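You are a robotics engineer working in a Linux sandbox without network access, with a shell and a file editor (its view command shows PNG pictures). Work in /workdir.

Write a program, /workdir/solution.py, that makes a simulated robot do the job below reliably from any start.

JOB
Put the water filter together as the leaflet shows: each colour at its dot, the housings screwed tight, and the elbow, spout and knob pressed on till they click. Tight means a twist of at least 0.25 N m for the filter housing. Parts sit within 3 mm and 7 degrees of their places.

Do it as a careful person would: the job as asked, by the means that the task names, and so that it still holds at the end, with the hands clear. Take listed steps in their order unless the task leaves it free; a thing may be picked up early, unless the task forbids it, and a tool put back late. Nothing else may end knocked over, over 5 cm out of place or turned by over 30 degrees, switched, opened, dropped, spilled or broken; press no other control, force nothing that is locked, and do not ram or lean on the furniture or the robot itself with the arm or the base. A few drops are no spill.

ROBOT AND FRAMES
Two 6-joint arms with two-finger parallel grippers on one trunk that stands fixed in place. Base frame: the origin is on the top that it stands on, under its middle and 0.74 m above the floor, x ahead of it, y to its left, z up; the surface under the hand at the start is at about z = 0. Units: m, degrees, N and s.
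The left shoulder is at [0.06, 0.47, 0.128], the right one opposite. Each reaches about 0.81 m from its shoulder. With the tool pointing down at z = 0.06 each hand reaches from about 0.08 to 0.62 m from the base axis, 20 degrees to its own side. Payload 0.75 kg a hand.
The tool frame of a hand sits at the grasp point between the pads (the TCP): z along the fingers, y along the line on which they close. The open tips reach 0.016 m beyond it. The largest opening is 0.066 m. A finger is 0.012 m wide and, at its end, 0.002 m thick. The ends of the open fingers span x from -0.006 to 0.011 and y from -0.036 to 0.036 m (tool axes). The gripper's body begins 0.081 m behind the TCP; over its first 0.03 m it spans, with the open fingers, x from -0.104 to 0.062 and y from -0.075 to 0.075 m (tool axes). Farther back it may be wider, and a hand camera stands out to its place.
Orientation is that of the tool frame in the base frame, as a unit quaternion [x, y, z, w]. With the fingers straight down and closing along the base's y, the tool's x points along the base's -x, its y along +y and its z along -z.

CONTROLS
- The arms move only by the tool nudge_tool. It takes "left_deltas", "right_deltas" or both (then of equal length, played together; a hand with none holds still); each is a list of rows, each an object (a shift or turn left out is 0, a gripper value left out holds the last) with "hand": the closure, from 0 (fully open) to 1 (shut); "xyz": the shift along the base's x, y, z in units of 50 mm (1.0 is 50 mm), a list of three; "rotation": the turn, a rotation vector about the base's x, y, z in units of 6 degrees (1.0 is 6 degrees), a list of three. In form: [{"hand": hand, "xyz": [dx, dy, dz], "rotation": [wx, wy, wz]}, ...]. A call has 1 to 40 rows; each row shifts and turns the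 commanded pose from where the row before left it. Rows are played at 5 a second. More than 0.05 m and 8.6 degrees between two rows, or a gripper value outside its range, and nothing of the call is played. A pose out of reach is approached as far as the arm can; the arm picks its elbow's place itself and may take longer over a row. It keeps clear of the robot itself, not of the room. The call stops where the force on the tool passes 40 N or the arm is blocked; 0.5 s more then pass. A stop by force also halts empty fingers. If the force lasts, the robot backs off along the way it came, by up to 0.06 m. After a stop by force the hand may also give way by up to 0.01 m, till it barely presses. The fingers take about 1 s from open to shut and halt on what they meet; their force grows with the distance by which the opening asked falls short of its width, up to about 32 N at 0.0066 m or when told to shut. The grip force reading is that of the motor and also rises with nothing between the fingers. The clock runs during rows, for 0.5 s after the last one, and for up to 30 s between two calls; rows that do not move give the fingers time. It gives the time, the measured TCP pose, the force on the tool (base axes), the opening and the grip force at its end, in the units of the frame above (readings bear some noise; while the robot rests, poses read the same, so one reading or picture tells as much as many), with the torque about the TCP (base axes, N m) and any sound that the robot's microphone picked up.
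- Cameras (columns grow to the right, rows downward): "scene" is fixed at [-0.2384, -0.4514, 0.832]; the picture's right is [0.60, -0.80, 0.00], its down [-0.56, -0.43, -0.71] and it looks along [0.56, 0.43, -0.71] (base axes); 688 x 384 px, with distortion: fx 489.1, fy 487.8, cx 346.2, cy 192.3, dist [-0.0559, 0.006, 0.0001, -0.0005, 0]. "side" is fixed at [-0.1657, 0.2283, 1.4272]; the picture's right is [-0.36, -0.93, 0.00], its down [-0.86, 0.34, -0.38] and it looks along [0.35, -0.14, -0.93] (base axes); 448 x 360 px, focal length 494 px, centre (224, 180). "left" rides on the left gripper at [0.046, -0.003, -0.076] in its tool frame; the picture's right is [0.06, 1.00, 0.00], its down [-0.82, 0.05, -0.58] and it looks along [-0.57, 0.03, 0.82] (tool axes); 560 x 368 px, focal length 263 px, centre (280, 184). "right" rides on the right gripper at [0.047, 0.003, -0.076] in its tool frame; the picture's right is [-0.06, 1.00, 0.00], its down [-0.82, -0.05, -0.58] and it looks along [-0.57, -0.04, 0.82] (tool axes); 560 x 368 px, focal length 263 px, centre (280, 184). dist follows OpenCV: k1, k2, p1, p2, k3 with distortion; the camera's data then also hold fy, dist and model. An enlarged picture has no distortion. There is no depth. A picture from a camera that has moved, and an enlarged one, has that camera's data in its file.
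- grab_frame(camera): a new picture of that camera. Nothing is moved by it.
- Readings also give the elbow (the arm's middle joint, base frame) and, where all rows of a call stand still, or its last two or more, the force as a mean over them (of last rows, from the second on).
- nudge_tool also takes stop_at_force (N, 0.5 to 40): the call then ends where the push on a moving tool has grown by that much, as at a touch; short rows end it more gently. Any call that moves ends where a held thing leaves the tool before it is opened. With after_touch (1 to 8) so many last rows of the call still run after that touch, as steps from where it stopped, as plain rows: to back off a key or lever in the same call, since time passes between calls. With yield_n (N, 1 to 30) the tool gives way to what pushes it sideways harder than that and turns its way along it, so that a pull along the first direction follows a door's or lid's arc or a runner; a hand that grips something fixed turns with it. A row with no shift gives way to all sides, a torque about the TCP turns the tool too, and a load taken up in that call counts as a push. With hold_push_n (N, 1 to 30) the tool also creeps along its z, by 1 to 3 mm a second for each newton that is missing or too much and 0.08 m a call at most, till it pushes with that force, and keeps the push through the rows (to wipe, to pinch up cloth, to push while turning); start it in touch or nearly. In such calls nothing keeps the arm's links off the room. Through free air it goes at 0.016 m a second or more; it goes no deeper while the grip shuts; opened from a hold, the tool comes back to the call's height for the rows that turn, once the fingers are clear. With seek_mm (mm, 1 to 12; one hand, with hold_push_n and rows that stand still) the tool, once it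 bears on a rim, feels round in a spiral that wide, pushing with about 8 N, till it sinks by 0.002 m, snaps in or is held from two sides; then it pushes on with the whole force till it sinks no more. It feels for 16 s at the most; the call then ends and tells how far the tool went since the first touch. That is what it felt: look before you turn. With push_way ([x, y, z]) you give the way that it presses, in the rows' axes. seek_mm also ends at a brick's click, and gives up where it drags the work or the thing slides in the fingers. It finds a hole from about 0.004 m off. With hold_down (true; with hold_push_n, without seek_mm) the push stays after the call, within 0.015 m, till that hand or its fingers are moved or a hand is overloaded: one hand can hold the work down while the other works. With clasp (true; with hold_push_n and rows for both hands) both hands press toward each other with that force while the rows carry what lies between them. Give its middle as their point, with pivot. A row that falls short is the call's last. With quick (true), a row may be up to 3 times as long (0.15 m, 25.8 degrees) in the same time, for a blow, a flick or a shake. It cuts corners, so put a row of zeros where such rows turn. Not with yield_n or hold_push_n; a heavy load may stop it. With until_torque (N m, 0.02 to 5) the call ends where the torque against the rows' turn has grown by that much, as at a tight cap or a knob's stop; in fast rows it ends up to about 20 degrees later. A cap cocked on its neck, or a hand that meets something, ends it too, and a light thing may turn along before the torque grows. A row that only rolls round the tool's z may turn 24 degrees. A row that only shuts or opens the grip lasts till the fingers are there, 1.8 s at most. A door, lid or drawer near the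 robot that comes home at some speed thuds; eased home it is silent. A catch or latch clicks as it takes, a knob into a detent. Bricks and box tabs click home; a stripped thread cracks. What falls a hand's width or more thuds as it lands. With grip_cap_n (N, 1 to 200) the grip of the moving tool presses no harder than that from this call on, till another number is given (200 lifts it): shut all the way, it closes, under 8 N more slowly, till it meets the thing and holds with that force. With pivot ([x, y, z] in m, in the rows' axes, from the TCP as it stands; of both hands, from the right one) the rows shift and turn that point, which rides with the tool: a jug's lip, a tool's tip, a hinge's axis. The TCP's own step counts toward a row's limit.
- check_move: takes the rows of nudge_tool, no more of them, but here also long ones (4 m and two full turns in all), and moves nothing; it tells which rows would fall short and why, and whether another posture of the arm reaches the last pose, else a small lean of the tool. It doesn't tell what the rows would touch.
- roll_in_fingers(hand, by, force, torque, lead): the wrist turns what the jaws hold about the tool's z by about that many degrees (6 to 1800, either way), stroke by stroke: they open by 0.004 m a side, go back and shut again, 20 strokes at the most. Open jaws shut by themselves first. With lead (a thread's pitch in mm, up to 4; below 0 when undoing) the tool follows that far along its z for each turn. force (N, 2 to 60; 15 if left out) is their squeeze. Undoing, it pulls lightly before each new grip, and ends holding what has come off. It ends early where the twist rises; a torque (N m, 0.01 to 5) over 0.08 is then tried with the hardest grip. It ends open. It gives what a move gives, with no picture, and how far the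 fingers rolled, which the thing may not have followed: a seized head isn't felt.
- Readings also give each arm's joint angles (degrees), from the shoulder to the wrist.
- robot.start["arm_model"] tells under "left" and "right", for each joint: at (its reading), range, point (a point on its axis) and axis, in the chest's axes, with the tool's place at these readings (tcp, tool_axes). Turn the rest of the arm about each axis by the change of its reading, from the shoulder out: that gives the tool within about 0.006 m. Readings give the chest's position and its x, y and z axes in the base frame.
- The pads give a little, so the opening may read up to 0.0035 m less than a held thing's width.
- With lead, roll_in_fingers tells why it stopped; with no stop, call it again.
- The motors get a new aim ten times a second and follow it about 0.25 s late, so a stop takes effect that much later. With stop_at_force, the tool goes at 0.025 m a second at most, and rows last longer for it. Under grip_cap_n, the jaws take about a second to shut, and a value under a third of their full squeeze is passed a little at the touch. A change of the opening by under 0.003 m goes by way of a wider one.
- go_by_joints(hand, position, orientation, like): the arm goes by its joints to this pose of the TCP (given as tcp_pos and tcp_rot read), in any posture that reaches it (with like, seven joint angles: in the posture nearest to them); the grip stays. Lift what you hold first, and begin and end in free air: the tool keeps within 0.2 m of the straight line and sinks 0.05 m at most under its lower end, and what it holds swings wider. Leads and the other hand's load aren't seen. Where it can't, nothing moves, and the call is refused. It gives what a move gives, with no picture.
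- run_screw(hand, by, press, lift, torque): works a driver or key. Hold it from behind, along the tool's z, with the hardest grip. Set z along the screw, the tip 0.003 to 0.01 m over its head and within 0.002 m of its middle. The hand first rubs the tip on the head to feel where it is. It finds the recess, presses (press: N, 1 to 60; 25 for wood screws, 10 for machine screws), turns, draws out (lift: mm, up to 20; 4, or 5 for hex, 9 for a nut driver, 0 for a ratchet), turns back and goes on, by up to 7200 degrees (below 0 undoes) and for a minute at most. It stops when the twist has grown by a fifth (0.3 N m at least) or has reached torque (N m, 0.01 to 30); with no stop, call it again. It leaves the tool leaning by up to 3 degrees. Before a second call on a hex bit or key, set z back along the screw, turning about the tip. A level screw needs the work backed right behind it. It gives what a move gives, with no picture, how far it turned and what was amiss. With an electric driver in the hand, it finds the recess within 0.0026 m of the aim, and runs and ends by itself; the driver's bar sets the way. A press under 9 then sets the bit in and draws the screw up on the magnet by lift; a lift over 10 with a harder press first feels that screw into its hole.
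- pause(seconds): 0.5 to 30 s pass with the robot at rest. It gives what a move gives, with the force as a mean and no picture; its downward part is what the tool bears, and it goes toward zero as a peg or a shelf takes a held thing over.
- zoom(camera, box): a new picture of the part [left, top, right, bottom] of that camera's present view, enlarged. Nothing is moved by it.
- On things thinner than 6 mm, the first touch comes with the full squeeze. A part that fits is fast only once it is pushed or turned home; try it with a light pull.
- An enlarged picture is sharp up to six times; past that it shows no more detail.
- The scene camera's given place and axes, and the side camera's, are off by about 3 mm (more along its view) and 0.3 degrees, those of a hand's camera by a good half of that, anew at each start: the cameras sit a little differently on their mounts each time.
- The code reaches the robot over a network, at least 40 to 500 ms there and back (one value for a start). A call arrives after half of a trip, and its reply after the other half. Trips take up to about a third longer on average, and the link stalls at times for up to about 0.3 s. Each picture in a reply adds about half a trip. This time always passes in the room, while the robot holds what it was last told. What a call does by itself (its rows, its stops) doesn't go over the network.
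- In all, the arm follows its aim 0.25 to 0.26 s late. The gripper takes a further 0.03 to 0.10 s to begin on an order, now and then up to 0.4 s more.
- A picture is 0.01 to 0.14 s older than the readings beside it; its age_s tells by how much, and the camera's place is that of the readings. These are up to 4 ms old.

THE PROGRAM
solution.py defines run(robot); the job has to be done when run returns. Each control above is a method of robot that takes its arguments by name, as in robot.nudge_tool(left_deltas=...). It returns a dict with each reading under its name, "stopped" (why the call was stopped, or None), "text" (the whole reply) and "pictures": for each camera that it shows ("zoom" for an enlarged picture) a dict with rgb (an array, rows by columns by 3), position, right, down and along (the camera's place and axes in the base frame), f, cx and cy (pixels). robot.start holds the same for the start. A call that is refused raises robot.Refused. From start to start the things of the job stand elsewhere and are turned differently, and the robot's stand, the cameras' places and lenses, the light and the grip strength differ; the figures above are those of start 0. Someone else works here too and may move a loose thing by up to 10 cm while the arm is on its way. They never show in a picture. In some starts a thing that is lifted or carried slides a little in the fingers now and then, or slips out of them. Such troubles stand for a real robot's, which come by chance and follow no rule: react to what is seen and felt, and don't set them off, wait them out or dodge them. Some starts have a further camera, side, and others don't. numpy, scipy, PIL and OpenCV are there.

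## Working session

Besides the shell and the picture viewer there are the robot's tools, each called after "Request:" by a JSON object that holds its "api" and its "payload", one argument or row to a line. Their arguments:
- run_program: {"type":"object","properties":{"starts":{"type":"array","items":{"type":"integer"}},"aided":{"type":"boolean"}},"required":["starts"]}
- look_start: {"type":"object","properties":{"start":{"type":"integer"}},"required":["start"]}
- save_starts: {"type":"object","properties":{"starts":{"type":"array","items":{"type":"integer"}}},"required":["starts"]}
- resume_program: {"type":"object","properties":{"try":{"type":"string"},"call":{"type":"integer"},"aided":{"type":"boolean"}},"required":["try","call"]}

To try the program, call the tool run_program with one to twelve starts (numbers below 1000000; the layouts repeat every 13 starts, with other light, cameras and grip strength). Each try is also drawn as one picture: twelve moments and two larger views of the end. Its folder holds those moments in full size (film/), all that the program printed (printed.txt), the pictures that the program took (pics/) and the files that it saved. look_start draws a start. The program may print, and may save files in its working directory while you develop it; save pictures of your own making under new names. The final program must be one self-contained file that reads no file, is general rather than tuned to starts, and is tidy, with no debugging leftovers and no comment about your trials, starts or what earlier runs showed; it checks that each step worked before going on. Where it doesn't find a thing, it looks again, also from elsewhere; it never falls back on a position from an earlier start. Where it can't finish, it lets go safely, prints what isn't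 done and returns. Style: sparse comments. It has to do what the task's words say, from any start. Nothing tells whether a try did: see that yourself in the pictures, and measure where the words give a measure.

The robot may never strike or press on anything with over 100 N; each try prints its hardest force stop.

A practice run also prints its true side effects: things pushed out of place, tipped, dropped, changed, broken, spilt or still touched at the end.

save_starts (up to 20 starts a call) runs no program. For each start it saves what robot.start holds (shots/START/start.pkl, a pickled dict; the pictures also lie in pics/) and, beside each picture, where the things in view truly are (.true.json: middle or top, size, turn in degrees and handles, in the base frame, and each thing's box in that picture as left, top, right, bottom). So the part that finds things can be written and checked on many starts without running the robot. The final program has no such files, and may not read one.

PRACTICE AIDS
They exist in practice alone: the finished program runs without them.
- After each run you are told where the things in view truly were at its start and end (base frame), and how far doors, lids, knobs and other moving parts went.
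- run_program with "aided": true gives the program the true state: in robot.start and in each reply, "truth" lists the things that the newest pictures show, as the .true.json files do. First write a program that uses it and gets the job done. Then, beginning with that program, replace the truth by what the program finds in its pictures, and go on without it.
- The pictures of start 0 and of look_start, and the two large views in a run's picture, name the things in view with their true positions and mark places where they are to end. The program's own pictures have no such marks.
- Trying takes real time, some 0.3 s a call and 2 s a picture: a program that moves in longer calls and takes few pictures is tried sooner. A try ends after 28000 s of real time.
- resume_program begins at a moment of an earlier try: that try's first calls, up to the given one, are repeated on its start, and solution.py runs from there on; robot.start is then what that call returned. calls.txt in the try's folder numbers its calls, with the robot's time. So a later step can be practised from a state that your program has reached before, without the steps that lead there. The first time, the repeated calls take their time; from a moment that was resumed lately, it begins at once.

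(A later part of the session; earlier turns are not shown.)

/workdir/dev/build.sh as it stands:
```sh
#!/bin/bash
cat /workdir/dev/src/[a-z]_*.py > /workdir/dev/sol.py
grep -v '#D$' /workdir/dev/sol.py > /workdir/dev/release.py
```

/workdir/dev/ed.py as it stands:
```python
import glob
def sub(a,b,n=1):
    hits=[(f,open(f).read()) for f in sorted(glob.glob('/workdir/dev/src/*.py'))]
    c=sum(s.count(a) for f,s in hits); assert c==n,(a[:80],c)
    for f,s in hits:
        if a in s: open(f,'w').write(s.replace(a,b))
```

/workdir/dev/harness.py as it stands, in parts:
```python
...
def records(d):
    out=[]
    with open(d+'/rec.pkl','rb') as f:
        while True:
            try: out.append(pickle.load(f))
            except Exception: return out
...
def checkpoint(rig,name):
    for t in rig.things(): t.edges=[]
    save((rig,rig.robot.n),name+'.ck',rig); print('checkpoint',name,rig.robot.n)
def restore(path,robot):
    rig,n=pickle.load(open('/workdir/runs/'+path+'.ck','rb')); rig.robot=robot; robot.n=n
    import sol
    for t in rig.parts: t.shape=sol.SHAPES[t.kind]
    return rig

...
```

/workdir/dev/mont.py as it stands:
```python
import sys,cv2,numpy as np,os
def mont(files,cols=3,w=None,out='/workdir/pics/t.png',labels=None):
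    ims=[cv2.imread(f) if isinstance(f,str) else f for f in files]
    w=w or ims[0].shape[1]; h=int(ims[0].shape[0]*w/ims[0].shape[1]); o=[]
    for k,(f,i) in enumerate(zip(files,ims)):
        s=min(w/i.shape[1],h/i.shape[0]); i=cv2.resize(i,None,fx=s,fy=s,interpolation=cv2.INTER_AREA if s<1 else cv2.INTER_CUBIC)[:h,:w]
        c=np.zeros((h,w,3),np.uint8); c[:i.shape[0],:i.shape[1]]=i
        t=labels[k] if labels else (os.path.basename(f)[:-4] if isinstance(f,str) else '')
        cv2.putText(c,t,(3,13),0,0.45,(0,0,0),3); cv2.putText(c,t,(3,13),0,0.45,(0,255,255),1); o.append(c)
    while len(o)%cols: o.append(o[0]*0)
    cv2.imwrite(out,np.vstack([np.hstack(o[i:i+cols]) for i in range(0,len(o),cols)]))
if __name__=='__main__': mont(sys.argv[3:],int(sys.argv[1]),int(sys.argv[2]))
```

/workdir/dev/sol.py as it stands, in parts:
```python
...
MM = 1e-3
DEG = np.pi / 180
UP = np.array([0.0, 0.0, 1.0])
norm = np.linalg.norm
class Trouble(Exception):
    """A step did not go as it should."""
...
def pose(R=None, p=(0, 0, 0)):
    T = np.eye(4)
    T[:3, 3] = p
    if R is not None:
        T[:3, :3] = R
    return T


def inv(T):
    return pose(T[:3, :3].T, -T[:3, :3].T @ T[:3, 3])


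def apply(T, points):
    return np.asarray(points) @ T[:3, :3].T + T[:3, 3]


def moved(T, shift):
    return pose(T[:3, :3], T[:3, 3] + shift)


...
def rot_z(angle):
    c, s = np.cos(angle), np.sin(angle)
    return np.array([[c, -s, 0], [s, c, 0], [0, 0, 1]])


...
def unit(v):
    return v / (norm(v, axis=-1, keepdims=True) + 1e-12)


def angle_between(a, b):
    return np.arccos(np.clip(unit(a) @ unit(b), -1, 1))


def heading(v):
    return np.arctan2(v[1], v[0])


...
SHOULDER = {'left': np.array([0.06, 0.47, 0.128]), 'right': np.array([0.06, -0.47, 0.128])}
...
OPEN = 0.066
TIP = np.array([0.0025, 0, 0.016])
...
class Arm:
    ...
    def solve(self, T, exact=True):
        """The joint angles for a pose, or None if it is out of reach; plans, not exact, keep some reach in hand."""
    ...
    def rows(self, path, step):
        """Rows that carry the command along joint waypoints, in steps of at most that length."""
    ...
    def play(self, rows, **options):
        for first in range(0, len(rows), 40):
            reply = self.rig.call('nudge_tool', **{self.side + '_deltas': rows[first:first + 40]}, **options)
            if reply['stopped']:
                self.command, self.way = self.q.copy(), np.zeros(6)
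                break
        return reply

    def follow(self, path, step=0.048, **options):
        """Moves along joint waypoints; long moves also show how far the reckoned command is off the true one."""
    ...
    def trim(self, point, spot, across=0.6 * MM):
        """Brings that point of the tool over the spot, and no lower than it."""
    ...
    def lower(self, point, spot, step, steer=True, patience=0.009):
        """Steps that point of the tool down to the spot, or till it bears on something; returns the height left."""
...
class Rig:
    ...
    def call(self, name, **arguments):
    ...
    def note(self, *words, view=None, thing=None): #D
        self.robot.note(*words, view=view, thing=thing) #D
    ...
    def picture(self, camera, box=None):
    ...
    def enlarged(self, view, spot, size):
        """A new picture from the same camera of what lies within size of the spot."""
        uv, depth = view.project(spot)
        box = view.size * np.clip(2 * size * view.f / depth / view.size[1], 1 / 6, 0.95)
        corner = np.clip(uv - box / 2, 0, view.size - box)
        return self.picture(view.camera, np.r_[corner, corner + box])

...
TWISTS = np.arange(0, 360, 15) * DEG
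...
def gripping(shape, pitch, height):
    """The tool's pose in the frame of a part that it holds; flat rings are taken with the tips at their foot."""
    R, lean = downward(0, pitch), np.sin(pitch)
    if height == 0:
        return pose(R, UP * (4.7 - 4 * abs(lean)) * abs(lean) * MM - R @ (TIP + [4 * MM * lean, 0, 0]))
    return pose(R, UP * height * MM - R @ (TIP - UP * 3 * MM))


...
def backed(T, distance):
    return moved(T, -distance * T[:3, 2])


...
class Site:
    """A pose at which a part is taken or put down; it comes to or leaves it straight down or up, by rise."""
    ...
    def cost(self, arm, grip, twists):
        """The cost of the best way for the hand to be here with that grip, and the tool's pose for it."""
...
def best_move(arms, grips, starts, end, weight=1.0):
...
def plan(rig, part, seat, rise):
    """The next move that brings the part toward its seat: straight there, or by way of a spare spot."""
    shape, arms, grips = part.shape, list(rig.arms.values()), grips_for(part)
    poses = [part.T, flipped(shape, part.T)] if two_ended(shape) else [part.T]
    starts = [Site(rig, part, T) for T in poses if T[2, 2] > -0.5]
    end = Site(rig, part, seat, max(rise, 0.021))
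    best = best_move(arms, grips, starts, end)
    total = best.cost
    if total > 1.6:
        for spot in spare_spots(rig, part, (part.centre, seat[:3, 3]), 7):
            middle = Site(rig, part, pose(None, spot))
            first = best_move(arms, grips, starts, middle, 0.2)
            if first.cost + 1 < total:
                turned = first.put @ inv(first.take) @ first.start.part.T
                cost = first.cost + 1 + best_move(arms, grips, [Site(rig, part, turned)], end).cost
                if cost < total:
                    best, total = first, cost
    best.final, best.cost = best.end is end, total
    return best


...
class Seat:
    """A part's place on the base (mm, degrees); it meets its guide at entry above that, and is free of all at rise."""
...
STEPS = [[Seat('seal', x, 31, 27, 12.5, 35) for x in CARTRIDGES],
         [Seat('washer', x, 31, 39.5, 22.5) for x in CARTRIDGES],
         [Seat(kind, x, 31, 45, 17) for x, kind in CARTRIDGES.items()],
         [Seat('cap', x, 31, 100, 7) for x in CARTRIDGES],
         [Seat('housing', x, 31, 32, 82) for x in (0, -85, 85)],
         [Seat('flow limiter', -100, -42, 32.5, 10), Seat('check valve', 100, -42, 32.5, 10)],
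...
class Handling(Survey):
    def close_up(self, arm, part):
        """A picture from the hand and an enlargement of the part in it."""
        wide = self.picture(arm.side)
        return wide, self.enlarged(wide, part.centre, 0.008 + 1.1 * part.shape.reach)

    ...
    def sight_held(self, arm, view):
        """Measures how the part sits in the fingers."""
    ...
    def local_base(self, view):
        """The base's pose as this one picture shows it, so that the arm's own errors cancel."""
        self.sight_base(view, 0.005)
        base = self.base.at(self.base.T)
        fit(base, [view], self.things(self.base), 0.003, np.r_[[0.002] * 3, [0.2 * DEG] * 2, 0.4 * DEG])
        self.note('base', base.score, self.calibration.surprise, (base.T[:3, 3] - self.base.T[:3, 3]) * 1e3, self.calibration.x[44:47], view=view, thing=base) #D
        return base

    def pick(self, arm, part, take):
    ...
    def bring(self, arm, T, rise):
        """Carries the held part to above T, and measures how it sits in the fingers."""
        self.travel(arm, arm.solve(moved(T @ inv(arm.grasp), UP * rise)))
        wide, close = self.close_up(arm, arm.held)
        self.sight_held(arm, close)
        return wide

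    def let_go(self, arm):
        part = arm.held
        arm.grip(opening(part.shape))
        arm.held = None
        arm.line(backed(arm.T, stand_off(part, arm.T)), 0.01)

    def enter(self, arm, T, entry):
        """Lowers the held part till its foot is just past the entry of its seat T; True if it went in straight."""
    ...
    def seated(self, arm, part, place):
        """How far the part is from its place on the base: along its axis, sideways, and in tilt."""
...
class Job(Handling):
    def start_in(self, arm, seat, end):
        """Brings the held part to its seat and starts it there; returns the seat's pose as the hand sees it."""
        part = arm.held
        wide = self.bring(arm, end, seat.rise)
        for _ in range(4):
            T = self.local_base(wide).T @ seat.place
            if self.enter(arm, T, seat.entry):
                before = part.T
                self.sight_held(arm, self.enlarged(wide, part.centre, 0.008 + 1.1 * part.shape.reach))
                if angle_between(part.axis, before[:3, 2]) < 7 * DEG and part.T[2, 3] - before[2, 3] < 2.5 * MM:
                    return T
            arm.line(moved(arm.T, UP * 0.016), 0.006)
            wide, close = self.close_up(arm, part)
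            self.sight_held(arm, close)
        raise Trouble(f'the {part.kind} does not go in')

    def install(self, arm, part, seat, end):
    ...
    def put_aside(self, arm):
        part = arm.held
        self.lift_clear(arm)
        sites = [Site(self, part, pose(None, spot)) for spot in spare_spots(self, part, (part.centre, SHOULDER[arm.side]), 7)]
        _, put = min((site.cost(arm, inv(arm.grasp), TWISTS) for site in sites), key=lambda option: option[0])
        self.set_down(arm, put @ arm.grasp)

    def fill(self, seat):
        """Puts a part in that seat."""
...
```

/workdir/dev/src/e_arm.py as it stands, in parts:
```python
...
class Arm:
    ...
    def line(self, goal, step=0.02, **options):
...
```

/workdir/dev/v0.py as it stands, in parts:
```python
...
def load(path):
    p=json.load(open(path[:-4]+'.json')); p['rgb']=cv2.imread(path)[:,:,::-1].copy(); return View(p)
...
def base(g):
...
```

View /workdir/pics/t.png

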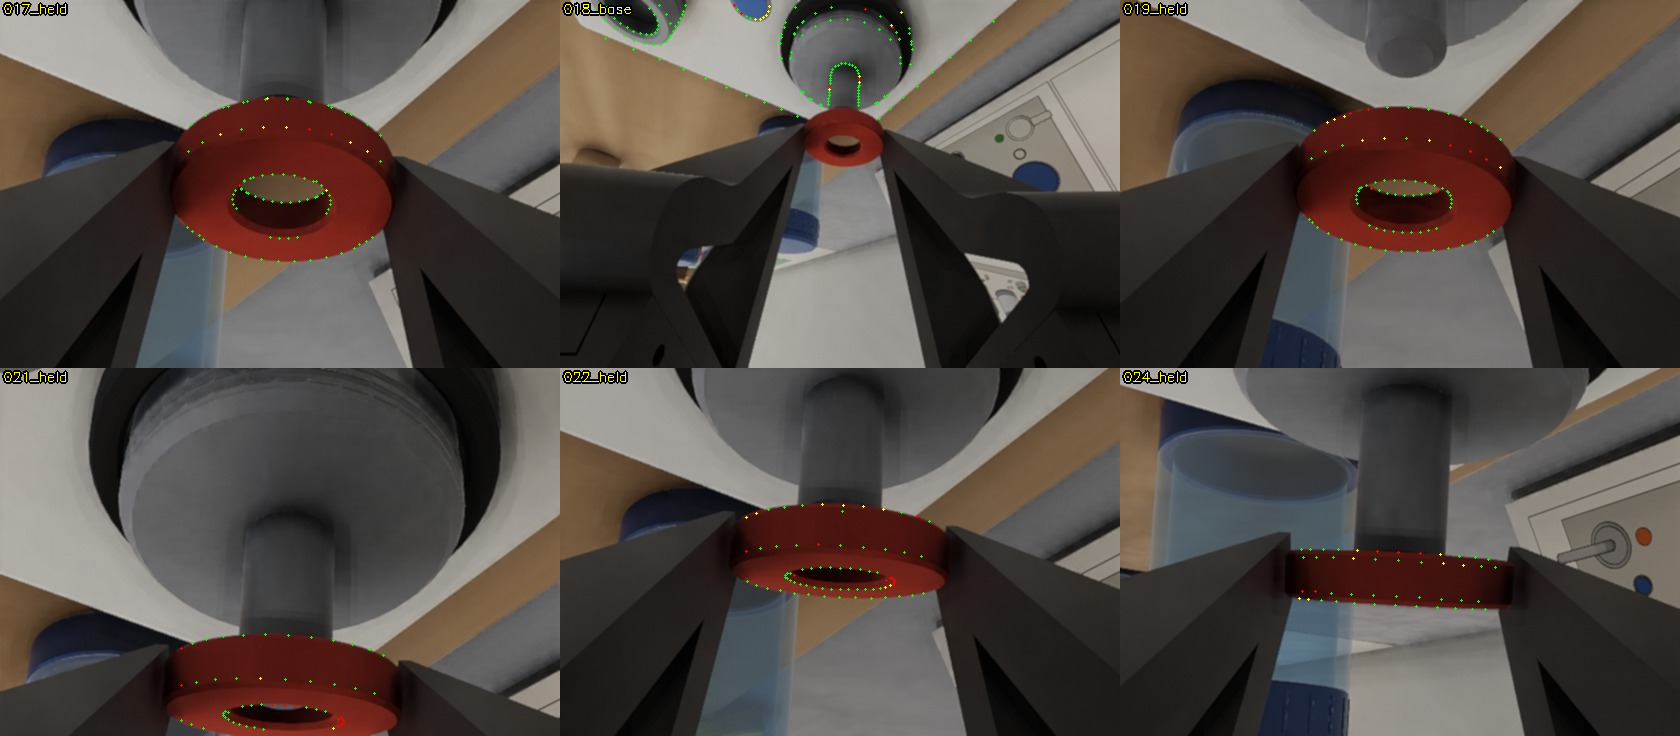

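```bash
cd /workdir; ls shots/1/pics | head; python -c "
import json,glob
d=json.load(open(sorted(glob.glob('shots/1/pics/*scene.true.json'))[0]));print(str(d)[:900])"
```

```text
000_left.json
000_left.png
000_left.true.json
000_right.json
000_right.png
000_right.true.json
000_scene.json
000_scene.png
000_scene.true.json
000_side.json
{'time_s': 0.0, 'things': [{'name': 'filter base', 'centre': [0.405, 0.015, 0.043], 'size': [0.27, 0.14, 0.062], 'yaw': -90.0, 'tilt': 0, 'foot_top_z': [0.012, 0.074], 'box': [249, 164, 355, 244]}, {'name': 'housing seal', 'centre': [0.157, 0.114, 0.003], 'size': [0.055, 0.055, 0.005], 'yaw': 165.0, 'tilt': 0, 'foot_top_z': [0.0, 0.005], 'box': [324, 272, 347, 292]}, {'name': 'cartridge washer', 'centre': [0.493, 0.211, 0.015], 'size': [0.03, 0.03, 0.006], 'yaw': 81.0, 'tilt': 0, 'foot_top_z': [0.012, 0.018], 'box': [221, 218, 233, 227]}, {'name': 'sediment cartridge', 'centre': [0.502, 0.307, 0.043], 'size': [0.036, 0.036, 0.062], 'yaw': -86.0, 'tilt': 0, 'foot_top_z': [0.012, 0.074], 'box': [182, 220, 202, 245]}, {'name': 'cartridge cap', 'centre': [0.122, -0.162, 0.006], 'size': [0.044, 0.044, 0.012], 'yaw': 111.0, 'tilt': 0, 'foot_top_z': [0.0, 0.012], 'box': [411, 223, 428, 237]}, {
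```

```bash
cd /workdir/dev; cat > e.py <<'E'
from ed import sub
sub('''        wide = self.bring(arm, end, seat.rise)
        for _ in range(4):
            T = self.local_base(wide).T @ seat.place
            if self.enter(arm, T, seat.entry):
                before = part.T
                self.sight_held(arm, self.enlarged(wide, part.centre, 0.008 + 1.1 * part.shape.reach))
                if angle_between(part.axis, before[:3, 2]) < 7 * DEG and part.T[2, 3] - before[2, 3] < 2.5 * MM:
                    return T
            arm.line(moved(arm.T, UP * 0.016), 0.006)
            wide, close = self.close_up(arm, part)
            self.sight_held(arm, close)
        raise Trouble(f'the {part.kind} does not go in')
''','''        wide, lean, aside = self.bring(arm, end, seat.rise), np.zeros(3), np.zeros(3)
        for _ in range(4):
            T = moved(self.local_base(wide).T @ seat.place, aside)
            entered = self.enter(arm, T, seat.entry)
            before = part.T
            self.sight_held(arm, self.close_up(arm, part)[1])
            tipping = (part.axis - before[:3, 2]) * [1, 1, 0]
            if entered and norm(tipping) < 7 * DEG and part.T[2, 3] - before[2, 3] < 2.5 * MM:
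                return T
            lean, aside = lean + tipping, aside - 0.9 * MM * unit(tipping) * (norm(tipping) > 2.5 * DEG)
            arm.line(moved(arm.T, UP * 0.014), 0.006)
            if norm(lean) > 12 * DEG:
                break
            wide, close = self.close_up(arm, part)
            self.sight_held(arm, close)
        raise Trouble(f'the {part.kind} does not go in')
''')
sub('''    best = best_move(arms, grips, starts, end)
''','''    care = 5 if part.kind == 'washer' else 2
    best = best_move(arms, grips, starts, end, care)
''')
sub('''[Site(rig, part, turned)], end).cost''','''[Site(rig, part, turned)], end, care).cost''')
sub('''        _, put = min((site.cost(arm, inv(arm.grasp), TWISTS) for site in sites), key=lambda option: option[0])
''','''        _, put = min((site.cost(arm, inv(arm.grasp), TWISTS) for site in sites), key=lambda option: option[0])
        if put is None:
            raise Trouble(f'there is no room to put the {part.kind} down')
''')
E
python e.py && ./build.sh && python -c "import sol"
```

```text
(no output)
```

Request:
{"api": "resume_program", "payload": {
  "try": "014_start1",
  "call": 186
}}

```text
start 1: the program ran to its end; ended at 524 s after 359 calls; force stops 0; side effects: none; picture: runs/025_start1/film.png
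truly, at the start (base frame, m): filter base middle [0.405, 0.015, 0.043], turned -90.0 degrees; housing seal middle [0.157, 0.114, 0.003], turned 165.0 degrees; cartridge washer middle [0.493, 0.211, 0.015], turned 81.0 degrees; sediment cartridge middle [0.502, 0.307, 0.043], turned -86.0 degrees; cartridge cap middle [0.122, -0.162, 0.006], turned 111.0 degrees; housing seal middle [0.261, 0.208, 0.015], turned -63.0 degrees; cartridge washer middle [0.416, 0.292, 0.015], turned -12.0 degrees; carbon cartridge middle [0.43, 0.396, 0.043], turned -85.0 degrees; cartridge cap middle [0.346, -0.473, 0.006], turned 174.0 degrees; housing seal middle [0.274, 0.11, 0.015], turned -153.0 degrees; cartridge washer middle [0.102, 0.226, 0.003], turned 176.0 degrees; mineral cartridge middle [0.17, 0.209, 0.031], turned -23.0 degrees; cartridge cap middle [0.529, -0.349, 0.013], turned 129.0 degrees; flow limiter middle [0.202, -0.027, 0.009], turned -26.0 degrees; check valve middle [0.235, -0.239, 0.021], turned -54.0 degrees; filter housing middle [0.45, -0.175, 0.057], turned -90.0 degrees
truly, at the end (base frame, m): filter base middle [0.405, 0.015, 0.043], turned -90.0 degrees; housing seal middle [0.435, -0.069, 0.041], turned 47.0 degrees; cartridge washer middle [0.435, 0.015, 0.054], turned 77.0 degrees; sediment cartridge middle [0.435, 0.1, 0.088], turned -105.0 degrees; cartridge cap middle [0.435, 0.1, 0.118], turned 178.0 degrees; housing seal middle [0.435, 0.101, 0.041], turned -61.0 degrees; cartridge washer middle [0.435, 0.1, 0.054], turned -33.0 degrees; carbon cartridge middle [0.435, 0.015, 0.088], turned -122.0 degrees; cartridge cap middle [0.435, -0.07, 0.118], turned -132.0 degrees; housing seal middle [0.436, 0.016, 0.041], turned -152.0 degrees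; cartridge washer middle [0.435, -0.07, 0.054], turned -146.0 degrees; mineral cartridge middle [0.435, -0.07, 0.088], turned -70.0 degrees; cartridge cap middle [0.434, 0.015, 0.118], turned -174.0 degrees; flow limiter middle [0.202, -0.027, 0.009], turned -26.0 degrees; check valve middle [0.235, -0.239, 0.021], turned -54.0 degrees; filter housing middle [0.45, -0.175, 0.057], turned -90.0 degrees
523.7 cpu 13
```

```bash
cd /workdir/dev; cut -c1-150 ../runs/025_start1/out.txt | grep -v '^  \|sight\|  trim\|  low\| base ' | head -100
```

```text
186@0 PLAN washer [-85.,31.] left True 0.13 0.10 0.00
197@194 grip 0.29 [-1.9,0.5,-0.7] [-2.,0.6,-1.9] gap 28.70
201@198[3] held washer 0.45 [0.1,0.2,0.] [-1.2,3.5,1.9]
213@209 enter -0.92 [-0.5,0.2,18.1] 0.48 [-0.3,0.3,0.9]
215@209[5] held washer 0.35 [1.3,-0.1,-1.9] [1.,-2.5,1.1]
219@212[7] seated washer 0.40 [0.303,-0.493,0.252] [-0.5,0.3,-0.]
219@212 PLAN washer [0.,31.] left True 0.48 8.03 8.00
232@221 grip -1.17 [1.3,-0.8,-2.2] [2.,-1.5,-1.7] gap 28.80
236@226[10] held washer 0.60 [-0.1,0.,0.] [-0.3,-0.9,-0.1]
243@233 enter -0.54 [-0.8,0.5,18.5] 1.19 [-3.1,2.7,0.3]
245@233[12] held washer 0.39 [2.,0.2,-2.1] [-0.4,1.3,0.2]
249@236[14] seated washer 0.41 [0.387,-0.442,0.554] [-0.3,0.4,0.]
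249@236 PLAN washer [85.,31.] left False 1.37 0.25 0.00
259@245 grip 0.67 [-0.8,0.6,-0.3] [-1.1,1.5,-1.4] gap 29.10
263@249[17] held washer 0.65 [-0.6,-0.1,0.7] [-0.4,0.8,0.1]
271@257 PLAN washer [85.,31.] right True 0.22 0.71 0.00
283@271 grip -1.65 [0.4,-0.2,-2.7] [1.4,0.8,-2.6] gap 28.80
287@276[20] held washer 0.66 [1.2,0.,-2.3] [-0.1,-0.1,0.1]
296@285 enter 0.00 [-0.8,0.4,19.] 0.63 [-4.1,-3.6,0.1]
298@285[22] held washer 0.54 [0.2,-0.,-0.3] [0.1,-0.5,0.]
302@288[24] seated washer 0.37 [-0.4,0.1,-0.1] [0.961,0.802,0.028]
checkpoint step1 302
302@288 PLAN sediment cartridge [-85.,31.] left True 0.05 0.77 0.00
313@299 grip -1.94 [-0.9,0.4,-2.] [-0.8,0.9,-2.8] gap 35.10
317@303[27] held sediment cartridge 0.64 [-0.5,-0.1,0.2] [0.278,-0.017,0.013]
325@311 enter 0.82 [0.6,0.2,14.3] 0.81 [-2.2,1.,-0.2]
327@311[29] held sediment cartridge 0.64 [0.,-0.,-0.1] [-0.,0.,-0.]
334@316 down 0.53 [-5.5,6.,12.1]
338@319[31] seated sediment cartridge 0.73 [0.324,0.013,-0.795] [-0.1,-0.1,-0.]
338@319 PLAN carbon cartridge [0.,31.] left True 0.42 15.41 15.00
348@328 grip -0.55 [0.654,-0.107,-0.546] [0.468,1.092,-1.445] gap 34.80
352@334[34] held carbon cartridge 0.71 [-0.7,-0.1,-1.5] [0.,-0.4,0.1]
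364@345 enter -1.98 [0.,0.4,11.5] 1.37 [-6.1,3.4,-1.3]
366@345[36] held carbon cartridge 0.72 [-0.1,-0.,0.1] [0.,0.,-0.]
372@350 down 0.85 [-8.8,9.2,9.3]
376@353[38] seated carbon cartridge 0.78 [0.201,0.234,-0.755] [0.3,-0.3,-3.7]
376@353 PLAN mineral cartridge [85.,31.] left False 1.15 0.41 0.00
388@364 grip 0.32 [0.,0.1,0.3] [-0.4,1.,-0.8] gap 34.90
392@367[41] held mineral cartridge 0.36 [-0.7,-0.1,0.1] [-0.1,-0.4,-0.]
401@376 PLAN mineral cartridge [85.,31.] right True 0.14 8.53 8.00
406@384 TROUBLE the mineral cartridge is not where it was
416@401 found mineral cartridge 0.63 [181.4,14.6,-0.4] 0.44
416@401 PLAN mineral cartridge [85.,31.] right True 0.14 8.20 8.00
426@411 grip -0.11 [0.,0.1,-0.1] [-0.4,-0.3,-0.6] gap 34.90
430@415[45] held mineral cartridge 0.54 [-0.3,0.1,0.3] [0.1,-0.5,0.]
437@422 enter -0.91 [-0.3,0.8,12.6] 0.55 [-2.9,-2.5,0.]
439@422[47] held mineral cartridge 0.53 [0.1,-0.,-0.1] [0.,-0.1,0.]
445@427 down 1.19 [-5.9,-5.8,11.7]
449@430[49] seated mineral cartridge 0.58 [0.51,-0.428,-0.06] [-0.4,0.,-3.]
checkpoint step2 449
449@430 PLAN cap [-85.,31.] left True 0.78 15.04 15.00
463@448 grip 0.92 [-0.6,0.9,0.9] [0.2,-0.5,0.9] gap 42.20
467@454[52] held cap 0.34 [0.586,-0.093,-0.276] [-0.1,0.4,0.]
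474@462 enter 0.95 [0.3,-0.4,4.4] 1.04 [-1.1,0.6,1.1]
476@462[54] held cap 0.36 [-0.1,-0.,0.1] [-0.1,0.2,0.]
478@463 down -0.88 [-0.9,1.4,3.4]
482@466[56] seated cap 0.34 [0.606,0.141,-0.567] [0.1,-0.4,4.4]
482@466 PLAN cap [0.,31.] right True 0.92 3.08 22.00
493@477 grip -0.37 [-0.2,1.,-0.4] [-0.7,1.,-2.3] gap 42.50
497@483[59] held cap 0.37 [-0.3,0.,0.1] [1.087,0.47,-0.281]
501@488 enter -1.98 [-0.2,-0.9,1.5] 2.07 [-4.7,-5.7,-1.5]
503@488[61] held cap 0.44 [-0.1,-0.1,0.1] [0.296,0.023,-0.003]
508@492 down -0.06 [-3.2,-3.7,4.5]
512@494[63] seated cap 0.41 [0.,-0.2,-0.8] [0.425,0.523,0.013]
512@494 PLAN cap [85.,31.] right True 0.22 8.16 8.00
523@505 grip -0.66 [0.446,-0.401,-0.663] [0.1,-0.4,-1.6] gap 42.60
527@511[66] held cap 0.42 [-0.1,-0.,-0.1] [0.516,0.083,-0.023]
534@517 enter 0.85 [-1.4,-1.1,4.4] 1.81 [-3.4,-4.,-1.2]
536@517[68] held cap 0.40 [-0.,-0.1,0.1] [0.1,-0.2,0.]
541@521 down -0.08 [0.2,0.,9.6]
545@524[70] seated cap 0.44 [0.264,0.166,-0.363] [-0.3,0.2,-0.]
checkpoint step3 545
```

```bash
cd /workdir; ls runs/025_start1/film; cd dev; python - <<'E'
from sol import *
import pickle
rig,n=pickle.load(open('/workdir/runs/025_start1/step3.ck','rb'))
for t in rig.parts: print(t.kind,np.round(t.T[:3,3]*1e3),round(angle_between(t.axis,UP)/DEG), round(heading(t.T[:3,0])/DEG))
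import time
for s in STEPS[4]:
  for t in rig.parts:
    if t.kind=='housing':
        m=plan(rig,t,rig.base.T@s.place,s.rise); print(s.place[0,3],np.round(t.T[:2,3],2),m.arm and m.arm.side,m.final,round(m.cost,2),m.arm and round(angle_between(m.put[:3,2],-UP)/DEG))
E
```

```text
00_183s.png
01_203s.png
02_226s.png
03_238s.png
04_266s.png
05_295s.png
06_329s.png
07_365s.png
08_406s.png
09_428s.png
10_478s.png
11_524s.png
housing [ 451. -175.   12.] 0 2
housing [ 451. -423.    1.] 0 9
housing [ 388. -323.   13.] 0 -10
flow limiter [204. -25.  -0.] 0 -9
check valve [ 236. -236.   12.] 0 -10
knob [258. -19.  12.] 0 0
elbow [ 282. -127.   12.] 0 169
spout [ 307. -314.   11.] 0 -100
0.0 [ 0.45 -0.17] right True 1.46 29
0.0 [ 0.45 -0.42] right True 1.5 29
0.0 [ 0.39 -0.32] right True 1.51 29
-0.085 [ 0.45 -0.17] right False 1.2 0
-0.085 [ 0.45 -0.42] right False 1.19 0
-0.085 [ 0.39 -0.32] right False 1.2 0
0.085 [ 0.45 -0.17] right True 0.39 15
0.085 [ 0.45 -0.42] right True 0.4 15
0.085 [ 0.39 -0.32] right True 0.41 15
```

View /workdir/runs/025_start1/film.png

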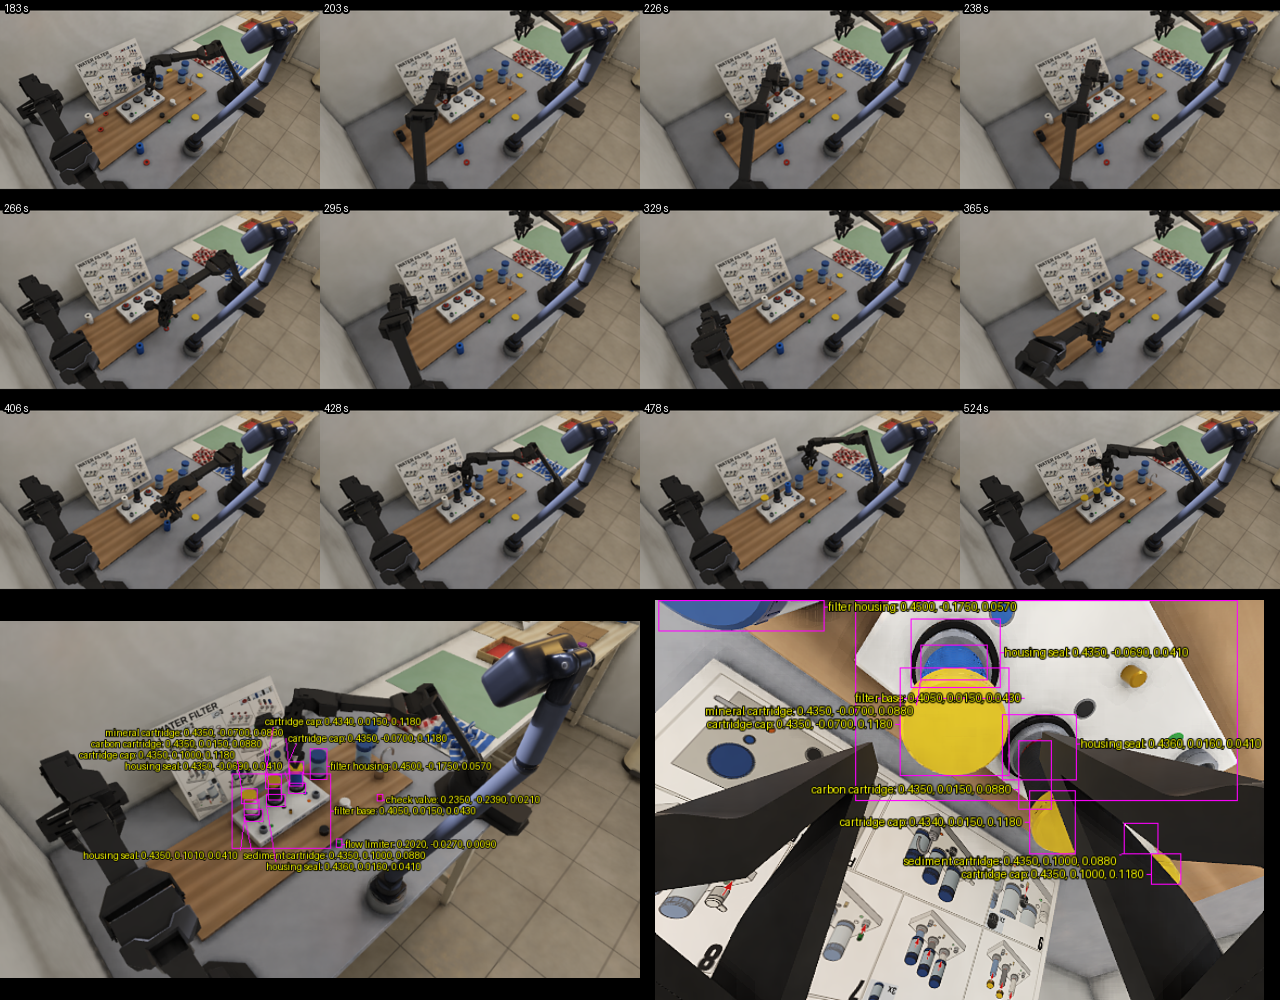

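```bash
cd /workdir; cat > solution.py <<'E'
import sys; sys.path.insert(0,'/workdir/dev')
from sol import *
import harness
def brief(r): return {a:b for a,b in r.items() if not a.startswith(('left','chest','right_j','right_el','right_tcp_rot')) and a not in('pictures','text')}
@harness.logged
def run(robot):
    rig=harness.restore('025_start1/step3',robot)
    seat=Seat('housing',85,31,32,80)
    move,part=min([(plan(rig,t,rig.base.T@seat.place,seat.rise),t) for t in rig.parts if t.kind=='housing'],key=lambda m:m[0].cost)
    arm=move.arm; end=move.put@inv(move.take)@part.T
    rig.pick(arm,part,move.take)
    T=rig.start_in(arm,seat,end)
    rig.enter(arm,T,7.5*MM)
    left=arm.lower(apply(arm.grasp,(0,0,0)),T[:3,3],0.003,steer=False); rig.note('down',left*1e3,arm.force)
    rig.let_go(arm); rig.seated(arm,part,seat.place)
    harness.checkpoint(rig,'on')
    grip=gripping(part.shape,0,72)
    c,take=Site(rig,part,pose(None,part.T[:3,3]),0.02).cost(arm,grip,TWISTS)
    take=pose(rot_z(heading(part.centre-SHOULDER[arm.side])),part.T[:3,3])@grip
    arm.line(backed(take,0.03),0.01); arm.line(take,0.006); arm.trim(TIP,apply(take,TIP))
    rig.note('at',(arm.T[:3,3]-take[:3,3])*1e3,arm.q/DEG)
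    harness.checkpoint(rig,'around')
    for i in range(4):
        r=rig.call('roll_in_fingers',hand=arm.side,by=360,lead=2,torque=0.3); print(brief(r)); print(r['text'][:600])
        rig.note('pic',view=rig.picture('right'))
        if r['stopped']: break
    arm.command=arm.q.copy(); arm.line(backed(arm.T,0.04),0.01); rig.seated(arm,part,seat.place)
    return robot.clock
E
```

```text
(no output)
```

Request:
{"api": "resume_program", "payload": {
  "try": "025_start1",
  "call": 545
}}

```text
start 1: the program ran to its end; ended at 623 s after 51 calls; force stops 0; side effects: wf housing0 is still touched; picture: runs/026_start1/film.png
truly, at the start (base frame, m): filter base middle [0.405, 0.015, 0.043], turned -90.0 degrees; housing seal middle [0.157, 0.114, 0.003], turned 165.0 degrees; cartridge washer middle [0.493, 0.211, 0.015], turned 81.0 degrees; sediment cartridge middle [0.502, 0.307, 0.043], turned -86.0 degrees; cartridge cap middle [0.122, -0.162, 0.006], turned 111.0 degrees; housing seal middle [0.261, 0.208, 0.015], turned -63.0 degrees; cartridge washer middle [0.416, 0.292, 0.015], turned -12.0 degrees; carbon cartridge middle [0.43, 0.396, 0.043], turned -85.0 degrees; cartridge cap middle [0.346, -0.473, 0.006], turned 174.0 degrees; housing seal middle [0.274, 0.11, 0.015], turned -153.0 degrees; cartridge washer middle [0.102, 0.226, 0.003], turned 176.0 degrees; mineral cartridge middle [0.17, 0.209, 0.031], turned -23.0 degrees; cartridge cap middle [0.529, -0.349, 0.013], turned 129.0 degrees; flow limiter middle [0.202, -0.027, 0.009], turned -26.0 degrees; check valve middle [0.235, -0.239, 0.021], turned -54.0 degrees; filter housing middle [0.45, -0.175, 0.057], turned -90.0 degrees
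truly, at the end (base frame, m): filter base middle [0.405, 0.015, 0.043], turned -90.0 degrees; housing seal middle [0.435, -0.07, 0.041], turned 47.0 degrees; cartridge washer middle [0.435, 0.014, 0.054], turned 76.0 degrees; sediment cartridge middle [0.435, 0.1, 0.088], turned -108.0 degrees; cartridge cap middle [0.435, 0.1, 0.118], turned 178.0 degrees; housing seal middle [0.435, 0.1, 0.041], turned -61.0 degrees; cartridge washer middle [0.435, 0.1, 0.054], turned -33.0 degrees; carbon cartridge middle [0.435, 0.015, 0.088], turned -120.0 degrees; cartridge cap middle [0.435, -0.07, 0.118], turned -131.0 degrees; housing seal middle [0.436, 0.015, 0.041], turned -152.0 degrees; cartridge washer middle [0.436, -0.07, 0.054], turned -156.0 degrees; mineral cartridge middle [0.435, -0.07, 0.088], turned -69.0 degrees; cartridge cap middle [0.435, 0.015, 0.118], turned -175.0 degrees; flow limiter middle [0.202, -0.027, 0.009], turned -26.0 degrees; check valve middle [0.235, -0.239, 0.021], turned -54.0 degrees; filter housing middle [0.435, -0.07, 0.093], turned 116.0 degrees
Traceback (most recent call last):
  File "/workdir/dev/harness.py", line 39, in run
    try: res=main(Rec(robot))
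             ~~~~^^^^^^^^^^^^
  File "solution.py", line 27, in run
    arm.command=arm.q.copy(); arm.line(backed(arm.T,0.04),0.01); rig.seated(arm,part,seat.place)
                              ~~~~~~~~^^^^^^^^^^^^^^^^^^^^^^^^^
  File "/workdir/dev/sol.py", line 823, in line
    raise Trouble(f'the {self.side} arm cannot reach')
sol.Trouble: the right arm cannot reach
 cpu 1
```

```bash
cd /workdir/dev; cut -c1-700 ../runs/026_start1/out.txt | grep -v '^  \|sight' | head -60;  f=../runs/026_start1/fits; ls $f; python mont.py 3 560 $f/003* $f/005* $f/007* $f/008* $f/009* $f/011*
```

```text
553@528   trim [-1.8,1.3,5.3] [-3.7,-1.9,-0.7]
554@529   trim [0.4,1.,6.7] [-3.2,-2.,-0.8]
555@530   low [2.1,1.6,5.3] [-1.,-0.7,0.7]
556@531   low [2.3,0.4,-1.] [-3.3,-1.9,-0.4]
557@532 grip -0.99 [2.3,0.5,-1.] [2.2,0.1,-0.9] gap 53.50
561@536[3] held housing 0.66 [-0.9,0.3,0.4] [0.993,0.101,-0.047]
561@536[4] base 0.71 4.09 [-0.2,0.3,0.6] [0.407,0.016,-1.577]
561@536   trim [-0.9,3.7,-0.3] [5.4,5.8,1.1]
562@538   trim [-0.6,0.5,0.1] [4.4,5.6,0.1]
563@539   trim [-0.3,-2.9,-0.1] [4.4,5.7,0.6]
564@539   trim [0.2,-0.8,0.4] [3.4,3.8,0.4]
565@540   trim [0.808,0.645,0.494] [3.6,4.4,0.3]
566@541   trim [-2.1,-0.5,0.1] [1.8,1.5,-1.2]
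568@543   low [-0.7,-1.2,4.6] [-0.3,0.5,0.5]
569@544   low [-1.4,-1.3,-1.8] [-3.9,-4.4,-1.4]
569@544 enter -1.78 [-1.4,-1.3,74.7] 2.32 [-3.9,-4.4,-1.4]
571@544[5] held housing 0.70 [-0.,0.,-0.] [-0.,-0.,0.]
573@548   low [-1.2,0.1,-1.2] [-0.3,-0.3,0.4]
573@548   trim [-1.2,0.1,-1.2] [-0.3,-0.3,0.4]
574@549   trim [-1.5,-0.1,-2.2] [-0.1,-1.4,-0.5]
575@550   trim [-1.8,-0.1,-4.] [0.,-0.2,-0.5]
576@551   trim [0.36,-1.235,-0.926] [1.7,1.7,-2.]
577@552   trim [0.525,-0.038,1.52] [3.2,4.5,-1.]
578@553   low [0.5,1.9,8.] [1.3,1.1,0.6]
579@554   low [-0.7,-1.,1.] [1.2,-1.3,0.1]
580@554   low [-0.7,-1.,1.] [-2.1,-3.7,1.]
581@555   low [-0.7,-1.2,1.] [-4.8,-7.6,5.]
582@556   low [-0.7,-1.1,0.9] [-4.,-5.6,9.7]
582@556 enter 0.92 [-0.7,-1.1,4.9] 0.57 [-4.,-5.6,9.7]
583@557   low [-0.6,-1.1,4.9] [-8.3,-10.7,8.4]
584@558   low [-0.5,-1.1,4.9] [-8.3,-9.9,10.9]
585@558   low [-0.5,-1.1,4.9] [-8.2,-9.4,14.]
586@559   low [-0.1,-1.,4.6] [-7.7,-8.6,14.9]
586@559 down 4.57 [-7.7,-8.6,14.9]
590@562[6] base 0.60 2.35 [0.223,-0.059,0.619] [0.407,0.016,-1.577]
590@562[7] seated housing 0.60 [-0.4,0.5,4.7] [-0.1,0.,-1.2]
checkpoint on 590
592@565   trim [1.,0.5,5.5] [5.1,6.1,0.9]
593@566   trim [-1.4,-2.2,2.9] [-1.6,-0.1,-1.4]
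594@566   trim [0.2,0.5,3.2] [1.4,1.9,-0.6]
594@566 at [0.1,0.4,3.2] [48.5,45.1,37.4,-4.5,96.7,2.4]
checkpoint around 594
{'stopped': 'the arm has no room for the strokes', 'clock': 623.3, 'right_tcp_pos': [0.4377, -0.0665, 0.1007], 'right_force': [-0.8, 1.3, 0.4], 'right_wrist_torque': [-0.01, -0.12, 0.06], 'right_finger_gap': 0.0529, 'right_grip_force': 13.3, 'fingers rolled': 153.0, 'strokes': 5}
clock: 623.3
left_tcp_pos: [0.3782, 0.4702, 0.3021]
left_tcp_rot: [-0.004, 1.0, 0.001, 0.025]
left_force: [-0.1, -0.1, -0.2]
left_wrist_torque: [-0.03, 0.0, -0.02]
left_finger_gap: 0.0579
left_grip_force: 0.1
left_joint angles: [0.1, -8.2, 0.0, 85.1, -0.2, 100.3, 0.3]
left_elbow: [0.0745, 0.4672, 0.4318]
right_tcp_pos: [0.4377, -0.0665, 0.1007]
right_tcp_rot: [0.893, 0.449, 0.024, 0.028]
right_force: [-0.8, 1.3, 0.4]
right_wrist_torque: [-0.01, -0.12, 0.06]
right_finger_gap: 0.0529
right_grip_force: 13.3
right_joint angles: [48.3, 42.9, 0.0, 48.5, -4.0, 87.2, 175.1]
right_elbow: [0.2238, -0.28
001_sight.jpg
002_sight.jpg
003_held.jpg
004_base.jpg
005_held.jpg
006_base.jpg
007_seated.jpg
008_pic.jpg[ WARN:0@0.013] global loadsave.cpp:275 findDecoder imread_('../runs/026_start1/fits/009*'): can't open/read file: check file path/integrity
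[ WARN:0@0.013] global loadsave.cpp:275 findDecoder imread_('../runs/026_start1/fits/011*'): can't open/read file: check file path/integrity
Traceback (most recent call last):
  File "/workdir/dev/mont.py", line 12, in <module>
    if __name__=='__main__': mont(sys.argv[3:],int(sys.argv[1]),int(sys.argv[2]))
                             ~~~~^^^^^^^^^^^^^^^^^^^^^^^^^^^^^^^^^^^^^^^^^^^^^^^^
  File "/workdir/dev/mont.py", line 6, in mont
    s=min(w/i.shape[1],h/i.shape[0]); i=cv2.resize(i,None,fx=s,fy=s,interpolation=cv2.INTER_AREA if s<1 else cv2.INTER_CUBIC)[:h,:w]
            ^^^^^^^
AttributeError: 'NoneType' object has no attribute 'shape'
```

View /workdir/pics/t.png

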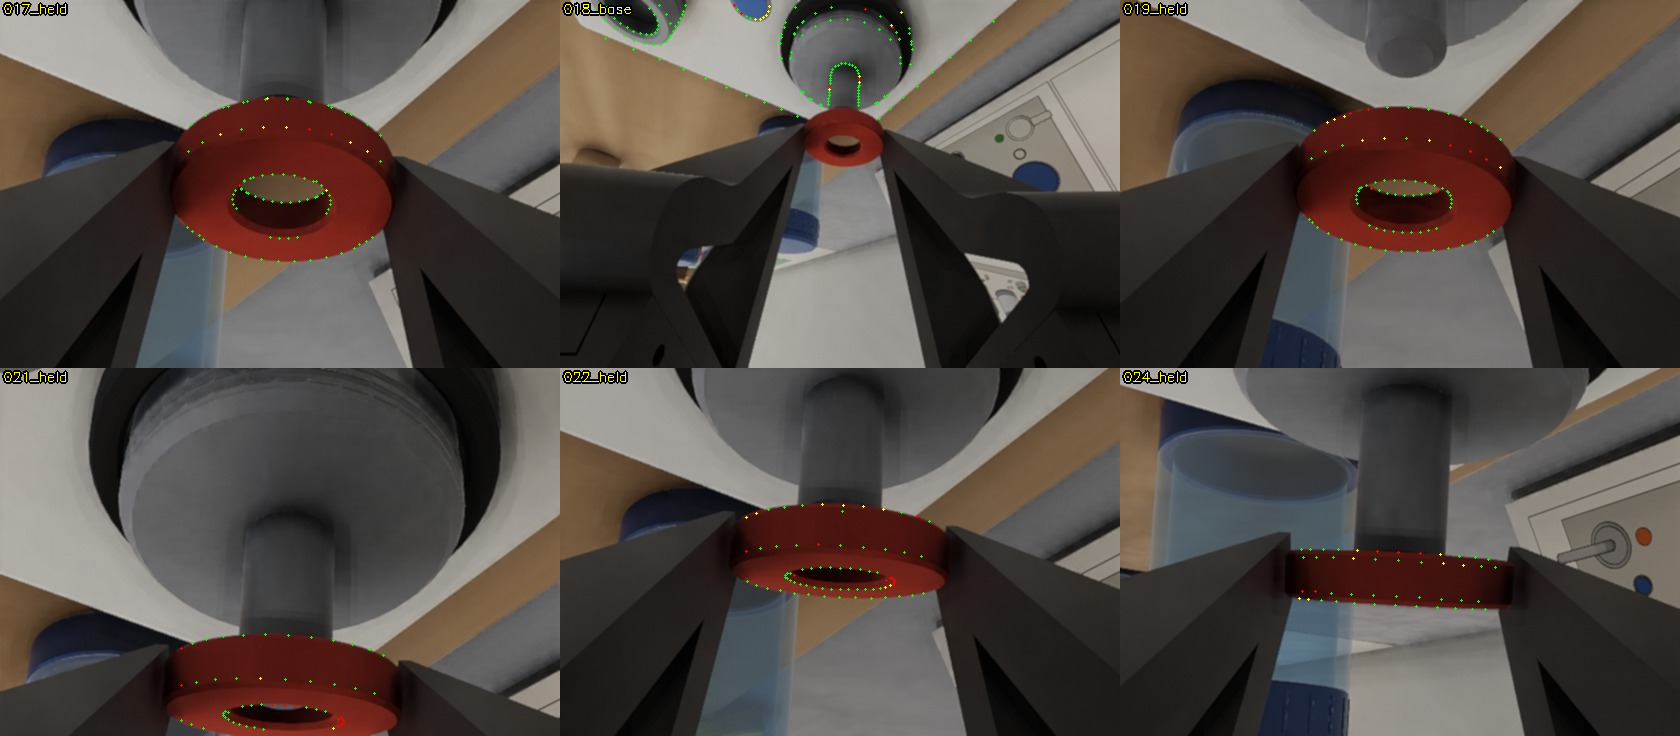

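```bash
cd /workdir/dev; f=../runs/026_start1/fits; python mont.py 3 500 $f/003* $f/004* $f/005* $f/006* $f/007* $f/008*; python - <<'E'
import harness
R=harness.records('/workdir/runs/026_start1')
for n,k,r in R:
    if n=='roll_in_fingers': print(r['text'][-500:])
E
```

```text
672, 0.4318]
right_tcp_pos: [0.4377, -0.0665, 0.1007]
right_tcp_rot: [0.893, 0.449, 0.024, 0.028]
right_force: [-0.8, 1.3, 0.4]
right_wrist_torque: [-0.01, -0.12, 0.06]
right_finger_gap: 0.0529
right_grip_force: 13.3
right_joint angles: [48.3, 42.9, 0.0, 48.5, -4.0, 87.2, 175.1]
right_elbow: [0.2238, -0.2825, 0.3052]
chest position: [-0.0001, -0.0, 0.1281]
chest axes: [[1.0, 0.0, 0.0], [0.0, 1.0, 0.0], [0.0, 0.0, 1.0]]
fingers rolled: 153.0
strokes: 5
stopped: the arm has no room for the strokes
```

View /workdir/pics/t.png

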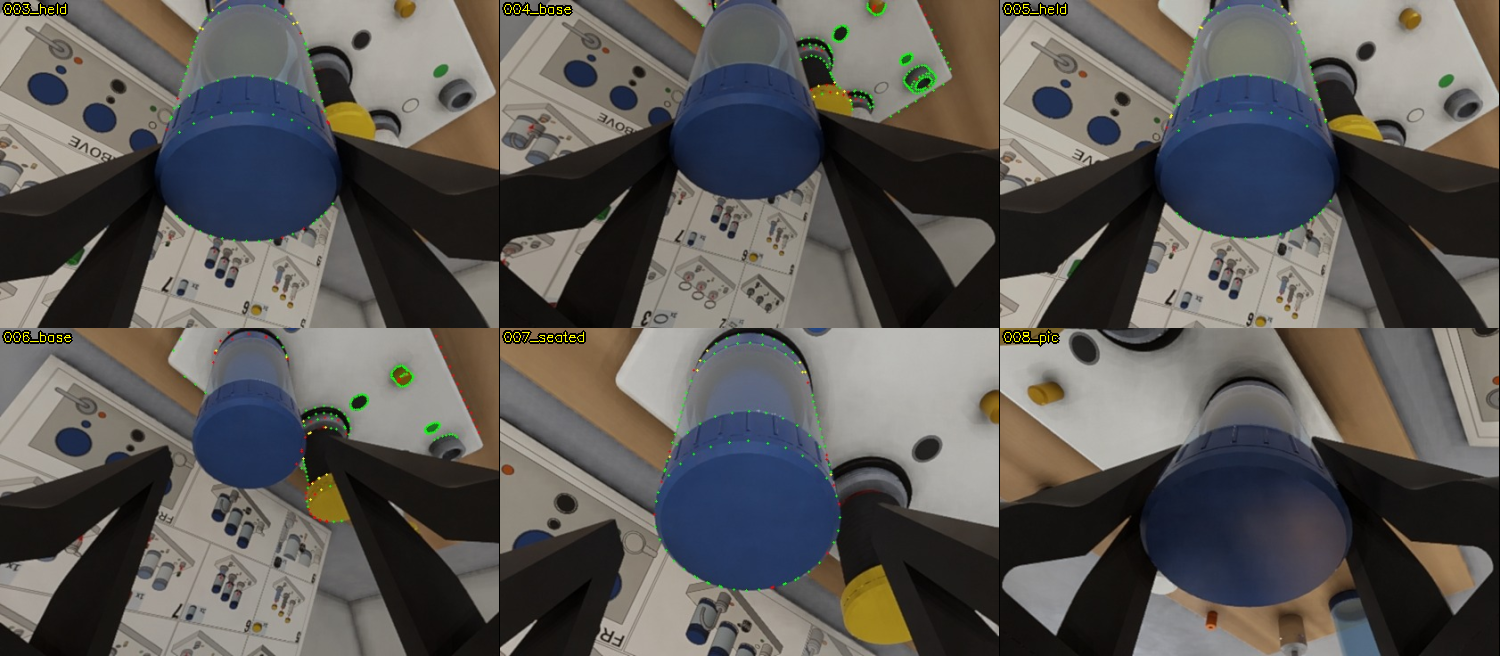

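```bash
cd /workdir; cat > solution.py <<'E'
import sys; sys.path.insert(0,'/workdir/dev')
from sol import *
import harness
@harness.logged
def run(robot):
    rig=harness.restore('026_start1/on',robot)
    seat=Seat('housing',85,31,32,80); arm=rig.arms['right']
    part=min([t for t in rig.parts if t.kind=='housing'],key=lambda t:norm(t.centre-rig.base.centre))
    foot=part.T[:3,3].copy(); out=heading(part.centre-SHOULDER[arm.side])
    grip=gripping(part.shape,8*DEG,74)
    ring=lambda a,dz=0: pose(rot_z(out+a*DEG),foot+UP*dz)@grip
    arm.line(backed(ring(0),0.03),0.01); arm.line(ring(0),0.006)
    total=0; a0=0
    for k in range(9):
        arm.follow([arm.solve(ring(a)) for a in np.linspace(a0,60,9)[1:]])
        arm.trim(TIP,apply(ring(60),TIP),1*MM)
        arm.grip(0); dz=arm.T[2,3]-ring(60)[2,3]
        rig.note('gripped',k,(arm.T[:3,3]-ring(60)[:3,3])*1e3,arm.gap*1e3,arm.q/DEG)
        tight=0
        for a in range(40,-61,-20):
            r=arm.play(arm.rows([arm.solve(ring(a+d,dz-0.004)) for d in (10,0)],0.03)); total+=20
            tz=np.array(r['right_wrist_torque'])@arm.reading[:3,2]
            rig.note('  turn',total,'tz',tz,np.array(r['right_wrist_torque']),'lag5',(arm.command-arm.q)[5]/DEG,(apply(arm.T,TIP)-apply(ring(a),TIP))*1e3,arm.force,r.get('heard',''),r['stopped'])
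            tight+=abs(tz)>0.25
            if tight>=3: break
        a0=a
        arm.grip(OPEN)
        if tight>=3: break
    arm.follow([arm.solve(ring(a)) for a in np.linspace(a0,0,5)[1:]])
    arm.line(backed(arm.T,0.04),0.01); rig.seated(arm,part,seat.place)
    return robot.clock
E
```

```text
(no output)
```

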